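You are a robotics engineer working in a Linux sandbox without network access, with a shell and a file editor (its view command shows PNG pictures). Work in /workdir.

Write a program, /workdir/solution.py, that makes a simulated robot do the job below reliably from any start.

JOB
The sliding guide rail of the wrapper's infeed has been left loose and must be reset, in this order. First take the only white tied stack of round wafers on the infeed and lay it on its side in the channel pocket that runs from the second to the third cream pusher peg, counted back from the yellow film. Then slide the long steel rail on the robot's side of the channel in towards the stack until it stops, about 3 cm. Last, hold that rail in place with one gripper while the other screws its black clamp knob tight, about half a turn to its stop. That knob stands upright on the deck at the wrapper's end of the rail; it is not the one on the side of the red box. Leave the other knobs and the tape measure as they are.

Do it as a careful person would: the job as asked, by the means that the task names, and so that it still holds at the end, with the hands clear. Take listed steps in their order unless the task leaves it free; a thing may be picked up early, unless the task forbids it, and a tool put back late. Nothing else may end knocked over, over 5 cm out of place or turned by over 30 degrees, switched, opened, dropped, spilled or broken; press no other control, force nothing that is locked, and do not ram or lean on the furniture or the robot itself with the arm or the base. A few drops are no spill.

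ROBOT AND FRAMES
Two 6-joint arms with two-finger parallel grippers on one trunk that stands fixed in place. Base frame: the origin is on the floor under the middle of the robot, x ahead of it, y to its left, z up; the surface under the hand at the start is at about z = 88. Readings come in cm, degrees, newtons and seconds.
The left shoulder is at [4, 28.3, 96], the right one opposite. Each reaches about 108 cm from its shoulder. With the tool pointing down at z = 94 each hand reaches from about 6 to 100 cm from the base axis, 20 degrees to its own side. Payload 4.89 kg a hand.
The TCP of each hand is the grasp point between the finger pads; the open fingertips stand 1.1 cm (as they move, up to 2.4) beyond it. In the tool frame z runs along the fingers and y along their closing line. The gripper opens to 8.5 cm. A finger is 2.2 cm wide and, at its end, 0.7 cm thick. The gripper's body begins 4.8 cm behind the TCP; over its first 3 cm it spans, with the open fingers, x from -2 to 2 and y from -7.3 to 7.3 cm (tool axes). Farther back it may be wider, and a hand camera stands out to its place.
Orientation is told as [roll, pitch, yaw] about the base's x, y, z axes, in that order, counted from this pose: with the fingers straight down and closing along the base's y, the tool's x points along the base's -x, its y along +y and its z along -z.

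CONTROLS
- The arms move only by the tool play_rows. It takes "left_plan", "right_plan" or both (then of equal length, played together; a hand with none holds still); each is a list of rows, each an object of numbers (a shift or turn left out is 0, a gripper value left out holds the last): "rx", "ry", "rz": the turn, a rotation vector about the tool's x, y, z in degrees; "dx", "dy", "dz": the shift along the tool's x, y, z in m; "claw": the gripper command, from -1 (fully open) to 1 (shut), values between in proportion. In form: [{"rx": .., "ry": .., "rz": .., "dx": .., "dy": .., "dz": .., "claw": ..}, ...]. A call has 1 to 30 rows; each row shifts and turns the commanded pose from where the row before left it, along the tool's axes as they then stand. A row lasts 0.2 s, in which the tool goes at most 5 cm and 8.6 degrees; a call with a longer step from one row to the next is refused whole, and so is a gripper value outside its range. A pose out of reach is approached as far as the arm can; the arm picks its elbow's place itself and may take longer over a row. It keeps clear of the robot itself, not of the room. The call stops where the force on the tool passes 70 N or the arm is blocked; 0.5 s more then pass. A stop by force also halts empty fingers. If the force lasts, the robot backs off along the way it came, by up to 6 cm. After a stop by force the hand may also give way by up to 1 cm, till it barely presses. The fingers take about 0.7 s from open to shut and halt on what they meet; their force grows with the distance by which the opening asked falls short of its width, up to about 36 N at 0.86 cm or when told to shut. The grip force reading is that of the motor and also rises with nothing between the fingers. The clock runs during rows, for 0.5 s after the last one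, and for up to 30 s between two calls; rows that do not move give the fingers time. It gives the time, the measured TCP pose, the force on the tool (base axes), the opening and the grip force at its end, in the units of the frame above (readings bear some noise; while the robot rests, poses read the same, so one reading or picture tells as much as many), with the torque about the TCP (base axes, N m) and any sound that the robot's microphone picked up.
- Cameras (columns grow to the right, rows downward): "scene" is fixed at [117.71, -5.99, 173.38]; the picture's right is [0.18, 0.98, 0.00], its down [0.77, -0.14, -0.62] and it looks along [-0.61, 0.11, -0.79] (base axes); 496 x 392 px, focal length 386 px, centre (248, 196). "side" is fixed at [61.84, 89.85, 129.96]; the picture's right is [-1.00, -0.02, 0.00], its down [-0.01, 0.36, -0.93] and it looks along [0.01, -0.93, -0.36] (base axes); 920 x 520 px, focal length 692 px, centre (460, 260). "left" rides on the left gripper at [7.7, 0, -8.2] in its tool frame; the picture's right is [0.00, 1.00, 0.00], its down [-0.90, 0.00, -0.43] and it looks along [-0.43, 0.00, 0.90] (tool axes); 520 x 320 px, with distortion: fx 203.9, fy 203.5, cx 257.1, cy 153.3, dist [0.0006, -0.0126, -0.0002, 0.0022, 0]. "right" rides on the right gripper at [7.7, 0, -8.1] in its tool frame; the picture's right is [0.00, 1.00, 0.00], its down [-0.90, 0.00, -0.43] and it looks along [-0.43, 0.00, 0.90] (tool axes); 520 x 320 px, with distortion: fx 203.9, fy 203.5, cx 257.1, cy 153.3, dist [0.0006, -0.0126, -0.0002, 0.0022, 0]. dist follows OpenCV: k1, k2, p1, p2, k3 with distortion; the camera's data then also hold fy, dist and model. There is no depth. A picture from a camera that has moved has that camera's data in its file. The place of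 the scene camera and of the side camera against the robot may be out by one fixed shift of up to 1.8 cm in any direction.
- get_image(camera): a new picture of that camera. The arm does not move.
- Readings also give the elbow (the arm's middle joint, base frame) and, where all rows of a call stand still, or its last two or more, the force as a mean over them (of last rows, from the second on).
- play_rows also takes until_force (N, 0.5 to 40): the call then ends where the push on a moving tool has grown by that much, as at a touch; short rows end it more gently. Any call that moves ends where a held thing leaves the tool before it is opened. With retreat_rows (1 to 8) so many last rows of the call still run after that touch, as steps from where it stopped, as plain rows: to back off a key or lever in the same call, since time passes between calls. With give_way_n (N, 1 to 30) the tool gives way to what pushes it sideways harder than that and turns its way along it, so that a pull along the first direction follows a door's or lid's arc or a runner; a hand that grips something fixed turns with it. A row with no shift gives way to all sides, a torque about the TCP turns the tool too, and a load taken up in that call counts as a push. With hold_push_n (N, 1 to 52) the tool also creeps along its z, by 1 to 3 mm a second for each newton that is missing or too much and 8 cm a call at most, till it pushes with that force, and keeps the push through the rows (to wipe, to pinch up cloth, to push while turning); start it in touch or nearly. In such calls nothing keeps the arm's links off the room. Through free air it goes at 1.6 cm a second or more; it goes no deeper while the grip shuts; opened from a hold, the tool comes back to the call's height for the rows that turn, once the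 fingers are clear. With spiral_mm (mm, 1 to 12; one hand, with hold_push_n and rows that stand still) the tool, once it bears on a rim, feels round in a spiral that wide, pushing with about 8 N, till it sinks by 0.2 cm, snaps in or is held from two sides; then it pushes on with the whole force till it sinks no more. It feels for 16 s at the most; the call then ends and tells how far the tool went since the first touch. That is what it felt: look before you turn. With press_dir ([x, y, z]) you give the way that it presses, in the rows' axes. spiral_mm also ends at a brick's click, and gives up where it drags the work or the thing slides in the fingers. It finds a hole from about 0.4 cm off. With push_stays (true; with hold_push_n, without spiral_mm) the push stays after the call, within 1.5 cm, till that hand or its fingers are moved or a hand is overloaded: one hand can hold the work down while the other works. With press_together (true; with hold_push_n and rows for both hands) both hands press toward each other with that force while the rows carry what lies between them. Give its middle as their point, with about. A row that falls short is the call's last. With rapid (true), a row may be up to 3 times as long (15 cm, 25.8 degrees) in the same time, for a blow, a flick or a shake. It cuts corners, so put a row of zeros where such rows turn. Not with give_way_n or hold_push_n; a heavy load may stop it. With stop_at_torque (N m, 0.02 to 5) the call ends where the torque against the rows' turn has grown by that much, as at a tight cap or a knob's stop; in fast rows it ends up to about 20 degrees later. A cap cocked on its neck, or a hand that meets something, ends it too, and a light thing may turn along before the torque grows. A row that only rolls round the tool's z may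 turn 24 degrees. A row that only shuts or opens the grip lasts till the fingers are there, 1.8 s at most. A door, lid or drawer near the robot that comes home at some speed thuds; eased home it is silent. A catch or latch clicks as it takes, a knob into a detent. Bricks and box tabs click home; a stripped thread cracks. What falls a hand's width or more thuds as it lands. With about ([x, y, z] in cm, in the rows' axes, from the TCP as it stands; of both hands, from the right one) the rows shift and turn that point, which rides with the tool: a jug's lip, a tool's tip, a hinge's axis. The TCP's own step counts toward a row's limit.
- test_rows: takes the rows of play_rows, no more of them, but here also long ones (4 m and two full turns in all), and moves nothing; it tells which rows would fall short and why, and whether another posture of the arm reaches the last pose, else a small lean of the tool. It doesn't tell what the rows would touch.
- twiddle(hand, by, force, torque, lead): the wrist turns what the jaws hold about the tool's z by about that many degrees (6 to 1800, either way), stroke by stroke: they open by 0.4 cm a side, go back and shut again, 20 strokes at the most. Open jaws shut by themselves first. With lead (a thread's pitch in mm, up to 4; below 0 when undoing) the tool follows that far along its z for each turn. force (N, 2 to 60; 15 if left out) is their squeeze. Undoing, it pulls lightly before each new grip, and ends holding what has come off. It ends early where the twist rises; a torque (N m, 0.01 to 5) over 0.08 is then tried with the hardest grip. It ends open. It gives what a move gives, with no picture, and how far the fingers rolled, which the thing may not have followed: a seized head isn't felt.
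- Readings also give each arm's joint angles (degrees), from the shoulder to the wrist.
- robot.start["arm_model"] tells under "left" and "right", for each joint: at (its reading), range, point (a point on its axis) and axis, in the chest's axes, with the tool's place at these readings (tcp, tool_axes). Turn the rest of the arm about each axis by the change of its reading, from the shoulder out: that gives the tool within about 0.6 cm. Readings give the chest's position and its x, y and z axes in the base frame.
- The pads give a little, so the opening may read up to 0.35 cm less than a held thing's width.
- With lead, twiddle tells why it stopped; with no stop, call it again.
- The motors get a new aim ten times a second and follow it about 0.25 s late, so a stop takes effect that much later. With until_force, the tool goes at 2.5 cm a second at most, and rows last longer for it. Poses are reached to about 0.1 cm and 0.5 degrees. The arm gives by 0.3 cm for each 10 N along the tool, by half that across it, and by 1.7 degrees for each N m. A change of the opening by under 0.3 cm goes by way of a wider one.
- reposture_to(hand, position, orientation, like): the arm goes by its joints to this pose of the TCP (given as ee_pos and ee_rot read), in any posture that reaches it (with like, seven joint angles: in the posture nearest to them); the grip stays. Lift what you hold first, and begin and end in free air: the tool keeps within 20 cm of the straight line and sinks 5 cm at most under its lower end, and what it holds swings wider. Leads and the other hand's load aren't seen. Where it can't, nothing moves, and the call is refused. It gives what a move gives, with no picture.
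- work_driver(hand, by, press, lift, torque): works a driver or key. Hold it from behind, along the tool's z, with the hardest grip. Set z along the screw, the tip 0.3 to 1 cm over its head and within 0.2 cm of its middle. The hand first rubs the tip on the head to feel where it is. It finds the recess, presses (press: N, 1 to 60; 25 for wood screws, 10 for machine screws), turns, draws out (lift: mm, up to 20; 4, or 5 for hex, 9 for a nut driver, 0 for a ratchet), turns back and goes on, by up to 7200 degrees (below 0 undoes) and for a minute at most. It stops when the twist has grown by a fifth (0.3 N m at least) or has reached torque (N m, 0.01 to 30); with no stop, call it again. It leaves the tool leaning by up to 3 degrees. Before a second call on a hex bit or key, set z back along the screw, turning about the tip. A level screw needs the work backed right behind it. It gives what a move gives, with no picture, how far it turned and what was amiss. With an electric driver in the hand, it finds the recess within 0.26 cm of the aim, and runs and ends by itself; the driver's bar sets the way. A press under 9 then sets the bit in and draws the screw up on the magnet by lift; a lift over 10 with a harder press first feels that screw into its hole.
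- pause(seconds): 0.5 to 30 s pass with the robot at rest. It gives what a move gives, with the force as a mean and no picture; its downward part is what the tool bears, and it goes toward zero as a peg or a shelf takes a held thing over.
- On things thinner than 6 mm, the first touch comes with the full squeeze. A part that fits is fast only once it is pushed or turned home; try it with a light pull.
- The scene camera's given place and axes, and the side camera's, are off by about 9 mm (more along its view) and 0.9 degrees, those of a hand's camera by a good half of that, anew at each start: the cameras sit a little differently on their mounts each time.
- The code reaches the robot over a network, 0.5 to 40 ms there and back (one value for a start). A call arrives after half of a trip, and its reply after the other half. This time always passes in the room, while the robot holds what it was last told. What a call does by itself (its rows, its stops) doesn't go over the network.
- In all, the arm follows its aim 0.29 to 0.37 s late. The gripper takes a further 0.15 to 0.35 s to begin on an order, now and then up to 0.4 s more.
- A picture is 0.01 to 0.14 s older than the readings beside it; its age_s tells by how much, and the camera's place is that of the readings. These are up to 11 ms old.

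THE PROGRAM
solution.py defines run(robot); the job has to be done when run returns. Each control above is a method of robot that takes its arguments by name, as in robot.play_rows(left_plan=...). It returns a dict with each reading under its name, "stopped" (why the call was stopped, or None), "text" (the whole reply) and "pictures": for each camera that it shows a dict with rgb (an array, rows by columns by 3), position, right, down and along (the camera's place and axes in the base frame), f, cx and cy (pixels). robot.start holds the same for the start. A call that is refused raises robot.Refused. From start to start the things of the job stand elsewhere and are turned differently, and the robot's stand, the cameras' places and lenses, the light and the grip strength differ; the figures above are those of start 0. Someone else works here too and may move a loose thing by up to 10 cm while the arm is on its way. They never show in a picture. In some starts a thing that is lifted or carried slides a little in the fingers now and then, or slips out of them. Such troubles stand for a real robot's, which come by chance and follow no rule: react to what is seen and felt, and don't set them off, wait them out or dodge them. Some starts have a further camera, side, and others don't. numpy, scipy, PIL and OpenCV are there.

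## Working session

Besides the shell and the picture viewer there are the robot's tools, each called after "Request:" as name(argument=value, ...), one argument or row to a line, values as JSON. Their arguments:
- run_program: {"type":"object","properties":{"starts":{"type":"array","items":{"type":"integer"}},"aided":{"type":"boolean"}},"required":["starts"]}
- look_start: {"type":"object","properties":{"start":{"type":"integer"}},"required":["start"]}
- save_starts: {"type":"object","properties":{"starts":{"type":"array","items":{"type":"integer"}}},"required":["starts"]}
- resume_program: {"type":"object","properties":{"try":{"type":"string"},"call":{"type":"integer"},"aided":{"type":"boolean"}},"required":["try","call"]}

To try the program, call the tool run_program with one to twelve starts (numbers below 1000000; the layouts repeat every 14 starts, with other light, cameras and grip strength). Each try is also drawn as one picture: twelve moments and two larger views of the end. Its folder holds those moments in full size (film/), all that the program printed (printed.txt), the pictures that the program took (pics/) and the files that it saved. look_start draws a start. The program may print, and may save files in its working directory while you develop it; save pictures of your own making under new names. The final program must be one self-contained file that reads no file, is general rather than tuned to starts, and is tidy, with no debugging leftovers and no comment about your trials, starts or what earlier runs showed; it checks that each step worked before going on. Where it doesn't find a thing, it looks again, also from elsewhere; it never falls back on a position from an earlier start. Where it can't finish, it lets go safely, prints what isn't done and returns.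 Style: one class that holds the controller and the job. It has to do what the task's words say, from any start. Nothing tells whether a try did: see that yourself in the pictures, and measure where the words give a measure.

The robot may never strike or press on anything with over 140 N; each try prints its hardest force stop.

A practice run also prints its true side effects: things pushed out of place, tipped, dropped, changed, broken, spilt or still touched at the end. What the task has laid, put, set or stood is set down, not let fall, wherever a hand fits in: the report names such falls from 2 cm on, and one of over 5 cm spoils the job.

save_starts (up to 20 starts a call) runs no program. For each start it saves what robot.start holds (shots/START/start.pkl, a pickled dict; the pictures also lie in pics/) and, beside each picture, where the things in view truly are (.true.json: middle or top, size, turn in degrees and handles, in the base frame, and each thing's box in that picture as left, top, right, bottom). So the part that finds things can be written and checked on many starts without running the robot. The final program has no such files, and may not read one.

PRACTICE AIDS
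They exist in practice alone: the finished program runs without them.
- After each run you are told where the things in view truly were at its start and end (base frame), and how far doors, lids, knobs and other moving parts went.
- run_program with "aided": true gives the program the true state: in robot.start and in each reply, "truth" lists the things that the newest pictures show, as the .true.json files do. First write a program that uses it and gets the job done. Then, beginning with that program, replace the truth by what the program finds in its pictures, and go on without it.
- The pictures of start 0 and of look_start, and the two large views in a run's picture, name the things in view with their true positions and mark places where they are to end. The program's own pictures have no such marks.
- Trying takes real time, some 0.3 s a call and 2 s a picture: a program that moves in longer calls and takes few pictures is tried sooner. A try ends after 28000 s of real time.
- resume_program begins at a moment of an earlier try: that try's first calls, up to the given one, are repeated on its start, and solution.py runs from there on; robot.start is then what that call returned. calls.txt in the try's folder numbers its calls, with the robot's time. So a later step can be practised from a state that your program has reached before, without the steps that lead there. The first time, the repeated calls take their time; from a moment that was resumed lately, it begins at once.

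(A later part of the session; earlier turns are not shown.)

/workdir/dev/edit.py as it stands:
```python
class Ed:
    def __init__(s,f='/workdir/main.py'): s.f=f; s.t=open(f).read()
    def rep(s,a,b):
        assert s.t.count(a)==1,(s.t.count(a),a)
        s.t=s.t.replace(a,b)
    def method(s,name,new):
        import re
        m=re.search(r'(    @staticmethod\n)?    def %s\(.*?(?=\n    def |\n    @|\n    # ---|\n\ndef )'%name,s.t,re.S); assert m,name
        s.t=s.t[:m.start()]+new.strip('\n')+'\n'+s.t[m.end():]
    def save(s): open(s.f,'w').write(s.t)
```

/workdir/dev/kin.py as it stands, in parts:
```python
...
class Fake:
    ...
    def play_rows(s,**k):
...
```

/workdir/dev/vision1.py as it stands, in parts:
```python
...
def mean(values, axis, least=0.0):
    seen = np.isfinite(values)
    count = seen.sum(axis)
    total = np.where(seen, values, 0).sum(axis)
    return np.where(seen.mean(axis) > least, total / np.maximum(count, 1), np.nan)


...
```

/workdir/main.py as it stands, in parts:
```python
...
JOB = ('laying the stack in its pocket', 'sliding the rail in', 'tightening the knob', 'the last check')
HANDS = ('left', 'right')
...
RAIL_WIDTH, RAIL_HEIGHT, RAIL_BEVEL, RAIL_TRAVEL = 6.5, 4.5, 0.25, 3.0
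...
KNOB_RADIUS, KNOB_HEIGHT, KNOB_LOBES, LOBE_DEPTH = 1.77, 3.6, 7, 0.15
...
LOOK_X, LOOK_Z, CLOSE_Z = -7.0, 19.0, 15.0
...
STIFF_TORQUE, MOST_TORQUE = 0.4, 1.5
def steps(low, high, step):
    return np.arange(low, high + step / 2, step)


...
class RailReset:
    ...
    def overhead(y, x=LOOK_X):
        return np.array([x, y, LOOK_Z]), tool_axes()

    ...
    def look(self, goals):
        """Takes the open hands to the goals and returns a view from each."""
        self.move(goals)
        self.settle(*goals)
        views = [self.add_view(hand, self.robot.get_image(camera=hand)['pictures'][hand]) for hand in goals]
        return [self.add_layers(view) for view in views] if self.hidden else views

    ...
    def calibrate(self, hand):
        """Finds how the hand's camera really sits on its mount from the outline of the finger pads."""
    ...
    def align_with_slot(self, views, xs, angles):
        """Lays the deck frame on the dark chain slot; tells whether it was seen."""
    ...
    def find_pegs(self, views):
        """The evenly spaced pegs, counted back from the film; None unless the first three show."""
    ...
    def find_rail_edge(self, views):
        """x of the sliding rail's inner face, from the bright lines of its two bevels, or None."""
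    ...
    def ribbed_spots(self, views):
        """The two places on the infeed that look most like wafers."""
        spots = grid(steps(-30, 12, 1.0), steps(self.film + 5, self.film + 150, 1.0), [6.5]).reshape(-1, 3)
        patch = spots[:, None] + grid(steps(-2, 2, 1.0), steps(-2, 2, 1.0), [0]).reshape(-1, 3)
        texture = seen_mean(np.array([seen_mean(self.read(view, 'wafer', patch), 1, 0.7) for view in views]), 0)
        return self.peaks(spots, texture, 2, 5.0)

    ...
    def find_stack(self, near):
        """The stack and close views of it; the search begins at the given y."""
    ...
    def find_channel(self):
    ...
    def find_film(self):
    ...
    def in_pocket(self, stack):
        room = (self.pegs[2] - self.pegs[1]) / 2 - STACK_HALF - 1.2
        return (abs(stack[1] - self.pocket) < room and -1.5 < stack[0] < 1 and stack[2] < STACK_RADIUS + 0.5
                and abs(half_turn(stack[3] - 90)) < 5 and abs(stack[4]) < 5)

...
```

Request:
run_program(
  starts=[141,147],
  aided=true,
)

```text
start 141: the program ran to its end; ended at 219 s after 160 calls; force stops 0; side effects: none; picture: runs/023_start141/film.png
truly, at the start (base frame, cm): fanned tied wafer stack middle [83.4, 36.8, 91.8], turned -134.0 degrees; head feed pocket top [85.0, -8.7, 88.0], turned -90.0 degrees; sliding guide rail middle [74.7, 41.2, 90.3], slid to 3.0 (shut 0.0, open 3.0); head clamp knob middle [67.8, -35.0, 90.6], turned to 170.0 degrees (shut 0.0, open 180.0); tape measure middle [69.6, 35.0, 91.4], turned -90.0 degrees
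truly, at the end (base frame, cm): fanned tied wafer stack middle [85.0, -8.6, 91.6], turned -90.0 degrees; head feed pocket top [85.0, -8.7, 88.0], turned -90.0 degrees; sliding guide rail middle [77.7, 41.2, 90.3], slid to -0.0 (shut 0.0, open 3.0); head clamp knob middle [67.8, -35.0, 90.6], turned to 1.9 degrees (shut 0.0, open 180.0); tape measure middle [70.0, 34.9, 91.3], turned -92.0 degrees; chain pusher middle [85.0, -19.5, 88.2], slid to -0.0 (shut -10.4, open 0.4); chain pusher middle [85.0, 45.0, 88.2], slid to -0.0 (shut -10.4, open 0.4); chain pusher middle [85.0, -41.0, 88.2], slid to -0.0 (shut -10.4, open 0.4); chain pusher middle [85.0, 23.5, 88.2], slid to -0.0 (shut -10.4, open 0.4); heater switch middle [50.0, -61.0, 94.1], turned to 60.0 degrees (shut 0.0, open 60.0); start button middle [41.0, -60.0, 93.7], slid to -0.0 (shut 0.0, open 0.5); former width knob middle [73.6, -60.0, 94.0], turned to 0.0 degrees (shut 0.0, open 270.0); chain carrier middle [85.5, 23.5, 79.4], slid to 0.0 (shut -110.4, open 100.8); former cheek middle [80.4, -59.3, 92.4], slid to 0.0 (shut 0.0, open 1.2); chain carrier middle [85.5, 54.6, 79.4], slid to 0.0 (shut -79.3, open 132.0); chain pusher middle [85.0, 2.0, 88.2], slid to -0.0 (shut -10.4, open 0.4)
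truly, parts that move: sliding guide rail slides from 0 (shut) to 30 (open) mm: 30 at the start, -0 to 30 on the way, -0 at the end; head clamp knob turns from 0 (shut) to 180 (open) degrees: 170 at the start, 1.9 to 170 on the way, 1.9 at the end; chain pusher slides from -104 (shut) to 4 (open) mm: -0 at the start, -0 to -0 on the way, -0 at the end; former cheek slides from 0 (shut) to 12 (open) mm: 0 at the start, 0 to 0 on the way, 0 at the end; former width knob turns from 0 (shut) to 270 (open) degrees: 0 at the start, 0 to 0 on the way, 0 at the end; unwind roller turns from 0 (shut) to 360 (open) degrees: -0.1 at the start, -0.1 to -0.1 on the way, -0.1 at the end; heater switch turns from 0 (shut) to 60 (open) degrees: 60 at the start, 60 to 60 on the way, 60 at the end; start button slides from 0 (shut) to 5 (open) mm: -0 at the start, -0 to -0 on the way, -0 at the end
Done.

start 147: the program ran to its end; ended at 200 s after 144 calls; force stops 0; side effects: none; picture: runs/023_start147/film.png
truly, at the start (base frame, cm): fanned tied wafer stack middle [75.0, 34.6, 91.6], turned -90.0 degrees; head feed pocket top [75.0, -13.7, 88.0], turned -90.0 degrees; sliding guide rail middle [64.7, 36.2, 90.3], slid to 3.0 (shut 0.0, open 3.0); head clamp knob middle [57.8, -40.0, 90.6], turned to 170.0 degrees (shut 0.0, open 180.0); tape measure middle [42.0, 24.3, 91.3], turned -90.0 degrees
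truly, at the end (base frame, cm): fanned tied wafer stack middle [75.0, -13.7, 91.6], turned -90.0 degrees; head feed pocket top [75.0, -13.7, 88.0], turned -90.0 degrees; sliding guide rail middle [67.7, 36.2, 90.3], slid to 0.0 (shut 0.0, open 3.0); head clamp knob middle [57.8, -40.0, 90.6], turned to -0.0 degrees (shut 0.0, open 180.0); tape measure middle [42.0, 24.3, 91.3], turned -90.0 degrees; chain pusher middle [75.0, 40.0, 88.2], slid to -0.0 (shut -10.4, open 0.4); chain pusher middle [75.0, -24.5, 88.2], slid to -0.0 (shut -10.4, open 0.4); chain pusher middle [75.0, -46.0, 88.2], slid to -0.0 (shut -10.4, open 0.4); chain pusher middle [75.0, 18.5, 88.2], slid to -0.0 (shut -10.4, open 0.4); heater switch middle [40.0, -66.0, 94.1], turned to 60.0 degrees (shut 0.0, open 60.0); start button middle [31.0, -65.0, 93.7], slid to -0.0 (shut 0.0, open 0.5); former width knob middle [63.6, -65.0, 94.0], turned to 0.0 degrees (shut 0.0, open 270.0); chain carrier middle [75.5, 40.0, 79.4], slid to 0.0 (shut -89.0, open 122.3); chain carrier middle [75.5, 18.5, 79.4], slid to 0.0 (shut -110.4, open 100.8); former cheek middle [70.4, -64.3, 92.4], slid to 0.0 (shut 0.0, open 1.2); chain carrier middle [75.5, 49.6, 79.4], slid to 0.0 (shut -79.3, open 132.0)
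truly, parts that move: sliding guide rail slides from 0 (shut) to 30 (open) mm: 30 at the start, -0 to 30 on the way, 0 at the end; head clamp knob turns from 0 (shut) to 180 (open) degrees: 170 at the start, -0 to 170 on the way, -0 at the end; chain pusher slides from -104 (shut) to 4 (open) mm: -0 at the start, -0 to -0 on the way, -0 at the end; chain carrier slides from -1008 (shut) to 1104 (open) mm: 0 at the start, 0 to 0 on the way, 0 at the end; chain carrier slides from -1320 (shut) to 793 (open) mm: 0 at the start, 0 to 0 on the way, 0 at the end; chain carrier slides from -1438 (shut) to 675 (open) mm: 0 at the start, 0 to 0 on the way, 0 at the end; chain carrier slides from -1104 (shut) to 1008 (open) mm: 0 at the start, 0 to 0 on the way, 0 at the end; chain carrier slides from -1223 (shut) to 890 (open) mm: 0 at the start, 0 to 0 on the way, 0 at the end
Not done: sliding the rail in.
```

```bash
cd /workdir
grep "tighten_knob/stroke {\|tighten_knob/stroke/grip\|=> knob_from\|=> stroke" runs/023_start141/log.txt | sed -E 's/tighten_knob\///; s/(stopped in row [0-9]+).*/\1/' | cut -c1-170; grep "=> find_rail_edge" runs/023_start14[17]/log.txt
```

```text
   => knob_from_above [-17.27 -34.94 -20.9 ] (0.1s)
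 117.6 stroke/grip {} r [67.54, -34.89, 98.19] [-0.1, 0.1, 90.4] F[-0.4, -0.5, -0.4] T[0.04, -0.01, -0.01] w6.02 g0.1  
 124.5 stroke/grip {} r [67.73, -35.09, 92.0] [0.0, 0.2, 89.9] F[-2.3, -0.4, 2.9] T[-0.01, 0.09, -0.01] w3.86 g20.7  
 129.9 stroke {'stop_at_torque': 0.4} r [67.83, -34.94, 92.02] [0.2, 0.0, -60.3] F[0.0, 0.5, 0.3] T[0.01, -0.01, -0.22] w3.80 g20.7 stopped in row 23
 131.5 stroke {'stop_at_torque': 1.5} r [67.71, -35.03, 91.91] [-0.1, -0.1, -94.1] F[-3.7, -1.2, 0.4] T[-0.06, 0.17, 0.36] w3.80 g20.3  
 133.2 stroke/grip {} r [67.7, -35.04, 91.91] [-0.1, -0.1, -94.2] F[0.0, 0.3, -0.7] T[-0.01, 0.01, 0.02] w6.00 g0.0  
   => stroke True (0.1s)
   => knob_from_above [-17.28 -34.91  20.88] (0.2s)
 146.2 stroke/grip {} r [67.77, -34.91, 97.96] [-0.3, 0.0, 45.2] F[-0.6, 0.1, -0.3] T[0.03, -0.01, 0.05] w6.03 g0.2  
 152.9 stroke/grip {} r [67.8, -35.01, 91.93] [0.2, -0.3, 45.2] F[0.0, -0.8, -0.2] T[0.03, -0.05, -0.13] w3.88 g21.1  
 154.1 stroke {'stop_at_torque': 0.4} r [67.77, -34.93, 91.94] [0.2, -0.1, 32.0] F[-0.4, 0.2, 1.1] T[-0.02, -0.03, -0.27] w3.77 g20.6 stopped in row 3
 155.8 stroke {'stop_at_torque': 1.5} r [67.86, -35.07, 91.93] [-0.1, -0.3, -1.6] F[1.7, -5.0, 0.4] T[-0.12, 0.03, 0.48] w3.85 g20.4  
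 157.5 stroke/grip {} r [67.86, -35.07, 91.93] [-0.1, -0.3, -1.7] F[-0.5, 1.0, 0.2] T[0.02, 0.01, 0.02] w6.02 g0.0  
   => stroke True (0.1s)
   => knob_from_above [-17.25 -34.93  14.93] (0.2s)
 169.3 stroke/grip {} r [67.78, -34.95, 98.09] [0.2, 0.0, 45.5] F[-0.3, -0.1, -0.9] T[-0.02, -0.01, -0.03] w6.02 g0.0  
 176.4 stroke/grip {} r [67.8, -35.02, 91.96] [-0.2, 0.2, 45.0] F[-1.0, 3.6, 0.1] T[0.06, 0.04, -0.05] w3.90 g21.1  
 178.1 stroke {'stop_at_torque': 0.4} r [67.69, -34.98, 91.96] [0.2, 0.1, 26.6] F[0.8, 0.9, 0.7] T[0.07, 0.03, -0.27] w3.86 g19.7 stopped in row 4
 179.7 stroke {'stop_at_torque': 1.5} r [67.63, -35.01, 91.9] [-0.2, -0.1, -7.1] F[-0.1, -2.1, -0.1] T[0.0, -0.01, 0.49] w3.87 g20.9  
 181.0 stroke/grip {} r [67.6, -34.92, 91.9] [0.2, 0.1, -8.1] F[-0.2, -0.1, 0.1] T[-0.02, 0.02, -0.01] w6.05 g0.1  
   => stroke True (0.1s)
   => knob_from_above [-17.27 -34.93  13.  ] (0.2s)
runs/023_start141/log.txt:   => find_rail_edge -6.9999999999998685 (0.0s)
runs/023_start141/log.txt:   => find_rail_edge -3.949999999999825 (0.0s)
runs/023_start147/log.txt:   => find_rail_edge -6.9999999999998685 (0.0s)
runs/023_start147/log.txt:   => find_rail_edge None (0.0s)
```

```bash
cd /workdir
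python - <<'E'
import sys; sys.path.insert(0,'dev')
from edit import Ed
e=Ed()
e.method('survey','''
    def overviews(self):
        """Yields views of the channel from above, each time with more from other places."""
        views = []
        for x, shift in ((LOOK_X, 0), (LOOK_X + 3, 6), (LOOK_X - 3, -5)):
            for y in (self.film + 46 + shift, self.film + 26 + shift):
                views += self.look({'left': self.overhead(y + 45, x), 'right': self.overhead(y, x)})
            yield views

    def survey(self):
        """Finds the channel, the film, the pegs and the rail; returns about where along them the stack lies."""
        self.find_channel()
        self.find_film()
        for views in self.overviews():
            for hand in HANDS:
                self.calibrate(hand)
            if self.align_with_slot(views, steps(-3, 4, 0.1), steps(-1, 1, 0.1)):
                self.pegs = self.find_pegs(views)
                self.rail_edge = None if self.pegs is None else self.find_rail_edge(views)
                if self.rail_edge is not None:
                    self.pocket = self.pegs[1:3].mean()
                    return self.ribbed_spots(views)[0][1]
        raise RuntimeError('the pegs and the rail were not found')
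''')
e.method('inspect','''
    def inspect(self):
        """The steps that a last look does not show to have held."""
        edges = map(self.find_rail_edge, self.overviews())
        slid = any(edge is not None and edge > self.rail_edge + RAIL_TRAVEL - 0.6 for edge in edges)
        laid = self.in_pocket(self.find_stack(self.pocket)[0])
        return [step for step, seen in zip(JOB, (laid, slid)) if not seen]
''')
e.rep('''            for turn, torque in ((angle, STIFF_TORQUE), (35, MOST_TORQUE)):
                self.state = self.robot.play_rows(right_plan=[{'rz': 7.0}] * round(turn / 7), stop_at_torque=torque)
''','''            self.twist(angle)
''')
e.rep('''    def stroke(self, knob, angle):
        """Grips the knob and turns it clockwise till it stiffens, then firmly on; tells whether it had hold."""
''','''    def twist(self, angle):
        """Turns the gripped knob clockwise till it stiffens, then on by a lobe with one pad pressed behind it."""
        row = [{'rz': 7.0}]
        self.robot.play_rows(right_plan=row * round(angle / 7), stop_at_torque=STIFF_TORQUE)
        self.robot.play_rows(right_plan=[{'dy': KNOB_BITE / 100}])
        self.state = self.robot.play_rows(right_plan=row * round(360 / KNOB_LOBES / 7 + 1), about=[0, -KNOB_BITE, 0],
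                                          stop_at_torque=MOST_TORQUE)

    def stroke(self, knob, angle):
        """Grips the knob, turns it by up to the angle and lets go; tells whether it had hold."""
''')
e.rep("KNOB_OPENING = 6.0\n","KNOB_OPENING, KNOB_BITE = 6.0, 0.3\n")
e.save()
E
cat main.py dev/hooks.py > solution.py; python -c "import solution"; awk 'length>120' main.py
```

```text
(no output)
```

Request:
run_program(
  starts=[141,147,120],
  aided=true,
)

```text
start 141: the program ran to its end; ended at 250 s after 181 calls; force stops 0; side effects: none; picture: runs/024_start141/film.png
truly, at the start (base frame, cm): fanned tied wafer stack middle [83.4, 36.8, 91.8], turned -134.0 degrees; head feed pocket top [85.0, -8.7, 88.0], turned -90.0 degrees; sliding guide rail middle [74.7, 41.2, 90.3], slid to 3.0 (shut 0.0, open 3.0); head clamp knob middle [67.8, -35.0, 90.6], turned to 170.0 degrees (shut 0.0, open 180.0); tape measure middle [69.6, 35.0, 91.4], turned -90.0 degrees
truly, at the end (base frame, cm): fanned tied wafer stack middle [85.0, -8.6, 91.6], turned -90.0 degrees; head feed pocket top [85.0, -8.7, 88.0], turned -90.0 degrees; sliding guide rail middle [77.7, 41.2, 90.3], slid to -0.0 (shut 0.0, open 3.0); head clamp knob middle [67.8, -35.0, 90.6], turned to -0.0 degrees (shut 0.0, open 180.0); tape measure middle [70.0, 34.9, 91.3], turned -92.0 degrees; chain pusher middle [85.0, 45.0, 88.2], slid to -0.0 (shut -10.4, open 0.4); chain pusher middle [85.0, -19.5, 88.2], slid to -0.0 (shut -10.4, open 0.4); chain pusher middle [85.0, -41.0, 88.2], slid to -0.0 (shut -10.4, open 0.4); chain pusher middle [85.0, 23.5, 88.2], slid to -0.0 (shut -10.4, open 0.4); heater switch middle [50.0, -61.0, 94.1], turned to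 60.0 degrees (shut 0.0, open 60.0); start button middle [41.0, -60.0, 93.7], slid to -0.0 (shut 0.0, open 0.5); former width knob middle [73.6, -60.0, 94.0], turned to 0.0 degrees (shut 0.0, open 270.0); former cheek middle [80.4, -59.3, 92.4], slid to 0.0 (shut 0.0, open 1.2); chain pusher middle [85.0, 66.5, 88.2], slid to -0.0 (shut -10.4, open 0.4); chain pusher middle [85.0, 2.0, 88.2], slid to -0.0 (shut -10.4, open 0.4)
truly, parts that move: sliding guide rail slides from 0 (shut) to 30 (open) mm: 30 at the start, -0 to 30 on the way, -0 at the end; head clamp knob turns from 0 (shut) to 180 (open) degrees: 170 at the start, -0 to 170 on the way, -0 at the end; chain pusher slides from -104 (shut) to 4 (open) mm: -0 at the start, -0 to -0 on the way, -0 at the end; former cheek slides from 0 (shut) to 12 (open) mm: 0 at the start, 0 to 0 on the way, 0 at the end; former width knob turns from 0 (shut) to 270 (open) degrees: 0 at the start, 0 to 0 on the way, 0 at the end; unwind roller turns from 0 (shut) to 360 (open) degrees: -0.1 at the start, -0.1 to -0.1 on the way, -0.1 at the end; heater switch turns from 0 (shut) to 60 (open) degrees: 60 at the start, 60 to 60 on the way, 60 at the end; start button slides from 0 (shut) to 5 (open) mm: -0 at the start, -0 to -0 on the way, -0 at the end
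Done.

start 147: the program ran to its end; ended at 211 s after 147 calls; force stops 0; side effects: none; picture: runs/024_start147/film.png
truly, at the start (base frame, cm): fanned tied wafer stack middle [75.0, 34.6, 91.6], turned -90.0 degrees; head feed pocket top [75.0, -13.7, 88.0], turned -90.0 degrees; sliding guide rail middle [64.7, 36.2, 90.3], slid to 3.0 (shut 0.0, open 3.0); head clamp knob middle [57.8, -40.0, 90.6], turned to 170.0 degrees (shut 0.0, open 180.0); tape measure middle [42.0, 24.3, 91.3], turned -90.0 degrees
truly, at the end (base frame, cm): fanned tied wafer stack middle [75.0, -13.6, 91.6], turned -90.0 degrees; head feed pocket top [75.0, -13.7, 88.0], turned -90.0 degrees; sliding guide rail middle [67.7, 36.2, 90.3], slid to 0.0 (shut 0.0, open 3.0); head clamp knob middle [57.8, -40.0, 90.6], turned to -0.0 degrees (shut 0.0, open 180.0); tape measure middle [42.0, 24.3, 91.3], turned -90.0 degrees; chain pusher middle [75.0, 40.0, 88.2], slid to -0.0 (shut -10.4, open 0.4); chain pusher middle [75.0, -24.5, 88.2], slid to -0.0 (shut -10.4, open 0.4); chain pusher middle [75.0, -46.0, 88.2], slid to -0.0 (shut -10.4, open 0.4); chain pusher middle [75.0, 18.5, 88.2], slid to -0.0 (shut -10.4, open 0.4); heater switch middle [40.0, -66.0, 94.1], turned to 60.0 degrees (shut 0.0, open 60.0); start button middle [31.0, -65.0, 93.7], slid to -0.0 (shut 0.0, open 0.5); former width knob middle [63.6, -65.0, 94.0], turned to 0.0 degrees (shut 0.0, open 270.0); former cheek middle [70.4, -64.3, 92.4], slid to 0.0 (shut 0.0, open 1.2); chain pusher middle [75.0, -3.0, 88.2], slid to -0.0 (shut -10.4, open 0.4)
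truly, parts that move: sliding guide rail slides from 0 (shut) to 30 (open) mm: 30 at the start, -0 to 30 on the way, 0 at the end; head clamp knob turns from 0 (shut) to 180 (open) degrees: 170 at the start, -0 to 170 on the way, -0 at the end; chain pusher slides from -104 (shut) to 4 (open) mm: -0 at the start, -0 to -0 on the way, -0 at the end; chain carrier slides from -1008 (shut) to 1104 (open) mm: 0 at the start, 0 to 0 on the way, 0 at the end; chain carrier slides from -1320 (shut) to 793 (open) mm: 0 at the start, 0 to 0 on the way, 0 at the end; chain carrier slides from -1438 (shut) to 675 (open) mm: 0 at the start, 0 to 0 on the way, 0 at the end; chain carrier slides from -1104 (shut) to 1008 (open) mm: 0 at the start, 0 to 0 on the way, 0 at the end; chain carrier slides from -1223 (shut) to 890 (open) mm: 0 at the start, 0 to 0 on the way, 0 at the end
Done.

start 120: the program ran to its end; ended at 210 s after 155 calls; force stops 0; side effects: none; picture: runs/024_start120/film.png
truly, at the start (base frame, cm): fanned tied wafer stack middle [79.1, 33.6, 91.7], turned -71.0 degrees; head feed pocket top [80.0, -8.7, 88.0], turned -90.0 degrees; sliding guide rail middle [69.7, 41.2, 90.3], slid to 3.0 (shut 0.0, open 3.0); head clamp knob middle [62.8, -35.0, 90.6], turned to 170.0 degrees (shut 0.0, open 180.0); tape measure middle [41.5, 35.0, 91.3], turned -90.0 degrees; chain pusher middle [80.0, -19.5, 88.2], slid to -0.0 (shut -10.4, open 0.4)
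truly, at the end (base frame, cm): fanned tied wafer stack middle [80.1, -9.1, 91.6], turned -90.0 degrees; head feed pocket top [80.0, -8.7, 88.0], turned -90.0 degrees; sliding guide rail middle [72.7, 41.2, 90.3], slid to 0.0 (shut 0.0, open 3.0); head clamp knob middle [62.8, -35.0, 90.6], turned to -0.0 degrees (shut 0.0, open 180.0); tape measure middle [41.5, 35.0, 91.3], turned -90.0 degrees; chain pusher middle [80.0, 45.0, 88.2], slid to -0.0 (shut -10.4, open 0.4); chain pusher middle [80.0, -19.5, 88.2], slid to -0.0 (shut -10.4, open 0.4); chain pusher middle [80.0, 23.5, 88.2], slid to -0.0 (shut -10.4, open 0.4); heater switch middle [45.0, -61.0, 94.1], turned to 60.0 degrees (shut 0.0, open 60.0); chain pusher middle [80.0, -41.0, 88.2], slid to -0.0 (shut -10.4, open 0.4); start button middle [36.0, -60.0, 93.7], slid to -0.0 (shut 0.0, open 0.5); former width knob middle [68.6, -60.0, 94.0], turned to 0.0 degrees (shut 0.0, open 270.0); chain carrier middle [80.5, 33.1, 79.4], slid to 0.0 (shut -100.8, open 110.4); chain carrier middle [80.5, 23.5, 79.4], slid to 0.0 (shut -110.4, open 100.8); chain carrier middle [80.4, -41.0, 79.4], slid to 0.0 (shut -175.0, open 36.3); former cheek middle [75.4, -59.3, 92.4], slid to 0.0 (shut 0.0, open 1.2)
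truly, parts that move: sliding guide rail slides from 0 (shut) to 30 (open) mm: 30 at the start, 0 to 30 on the way, 0 at the end; head clamp knob turns from 0 (shut) to 180 (open) degrees: 170 at the start, -0 to 170 on the way, -0 at the end; chain pusher slides from -104 (shut) to 4 (open) mm: -0 at the start, -0 to -0 on the way, -0 at the end; chain carrier slides from -1008 (shut) to 1104 (open) mm: 0 at the start, 0 to 0 on the way, 0 at the end; chain carrier slides from -1438 (shut) to 675 (open) mm: 0 at the start, 0 to 0 on the way, 0 at the end; chain carrier slides from -1320 (shut) to 793 (open) mm: 0 at the start, 0 to 0 on the way, 0 at the end; chain carrier slides from -1534 (shut) to 578 (open) mm: 0 at the start, 0 to 0 on the way, 0 at the end; chain carrier slides from -1223 (shut) to 890 (open) mm: 0 at the start, 0 to 0 on the way, 0 at the end
Done.
```

```bash
cd /workdir && wc -l main.py && grep "twist\|=> knob_from" runs/024_start141/log.txt | head -40; python dev/hands.py '024*'
```

```text
882 main.py
   => knob_from_above [-17.31 -34.94 -20.55] (0.2s)
 131.0 tighten_knob/stroke/twist {'stop_at_torque': 0.4} r [67.86, -34.96, 91.99] [0.1, 0.1, -58.2] F[1.1, -0.3, 0.8] T[0.0, 0.01, -0.28] w3.80 g20.9 stopped in row 22 (right hand): the torque grew by the amount asked; the commanded pose is now the measured one 
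 131.8 tighten_knob/stroke/twist {} r [67.87, -34.94, 91.99] [0.0, 0.2, -57.8] F[-8.6, -2.6, 0.7] T[0.04, 0.04, -0.21] w3.80 g21.2  
 134.1 tighten_knob/stroke/twist {'about': [0, -0.3, 0], 'stop_at_torque': 1.5} r [67.79, -35.14, 91.87] [-0.2, -0.2, -112.8] F[-8.4, -0.7, -0.4] T[0.04, 0.17, 0.28] w3.93 g21.2  
   => knob_from_above [-17.26 -34.88  18.61] (0.2s)
 158.5 tighten_knob/stroke/twist {'stop_at_torque': 0.4} r [67.72, -34.97, 91.93] [0.1, -0.1, 31.4] F[0.8, 0.5, -0.2] T[0.0, -0.01, -0.27] w3.80 g20.7 stopped in row 3 (right hand): the torque grew by the amount asked; the commanded pose is now the measured one 
 159.4 tighten_knob/stroke/twist {} r [67.71, -34.97, 91.93] [0.0, -0.1, 31.6] F[2.1, -7.6, -0.1] T[-0.03, -0.05, -0.21] w3.80 g21.2  
 161.7 tighten_knob/stroke/twist {'about': [0, -0.3, 0], 'stop_at_torque': 1.5} r [67.84, -34.92, 91.95] [0.0, 0.2, -23.5] F[0.0, -7.2, 0.0] T[-0.06, -0.02, 0.52] w3.80 g21.0  
   => knob_from_above [-17.28 -34.9   14.39] (0.1s)
 182.5 tighten_knob/stroke/twist {'stop_at_torque': 0.4} r [67.8, -35.01, 92.06] [-0.3, 0.2, 42.0] F[1.2, -0.4, -1.1] T[0.03, 0.01, -0.42] w3.88 g21.3 stopped in row 3 (right hand): the torque grew by the amount asked; the commanded pose is now the measured one 
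 183.3 tighten_knob/stroke/twist {} r [67.8, -35.01, 92.05] [-0.3, 0.2, 42.2] F[6.4, -7.5, 0.1] T[0.08, 0.14, -0.17] w3.88 g20.7  
 185.6 tighten_knob/stroke/twist {'about': [0, -0.3, 0], 'stop_at_torque': 1.5} r [67.94, -35.03, 92.02] [-0.6, -0.1, -12.7] F[1.5, -8.6, 0.5] T[0.0, 0.05, 0.36] w3.88 g20.9  
   => knob_from_above [-17.29 -34.92  11.36] (0.2s)
 206.1 tighten_knob/stroke/twist {'stop_at_torque': 0.4} r [67.78, -35.06, 91.89] [-0.3, 0.2, 42.8] F[0.3, -0.8, -0.2] T[-0.03, -0.01, -0.39] w3.91 g20.7 stopped in row 2 (right hand): the torque grew by the amount asked; the commanded pose is now the measured one 
 207.0 tighten_knob/stroke/twist {} r [67.78, -35.06, 91.89] [-0.3, 0.1, 43.2] F[5.1, -4.7, 0.6] T[-0.09, -0.14, -0.22] w3.91 g20.4  
 209.3 tighten_knob/stroke/twist {'about': [0, -0.3, 0], 'stop_at_torque': 1.5} r [67.95, -35.04, 91.92] [-0.5, -0.3, -11.6] F[1.6, -8.6, 0.6] T[-0.06, 0.03, 0.37] w3.91 g20.4  
   => knob_from_above [-17.27 -34.93  11.59] (0.2s)
024_start120 [(24.5, 'lay_stack/find_stack/hand_over/move'), (24.6, '_stack/set_down/release/draw_back/settle'), (24.6, 'ay_stack/set_down/release/draw_back/grip')]
024_start141 [(23.7, 'lay_stack/shift/move'), (23.8, '_stack/set_down/release/draw_back/settle'), (23.8, 'ay_stack/set_down/release/draw_back/grip')]
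024_start147 [(24.2, '_stack/set_down/release/draw_back/settle'), (24.2, 'ay_stack/set_down/release/draw_back/grip'), (24.2, 'ck/set_down/release/draw_back/shift/move')]
```

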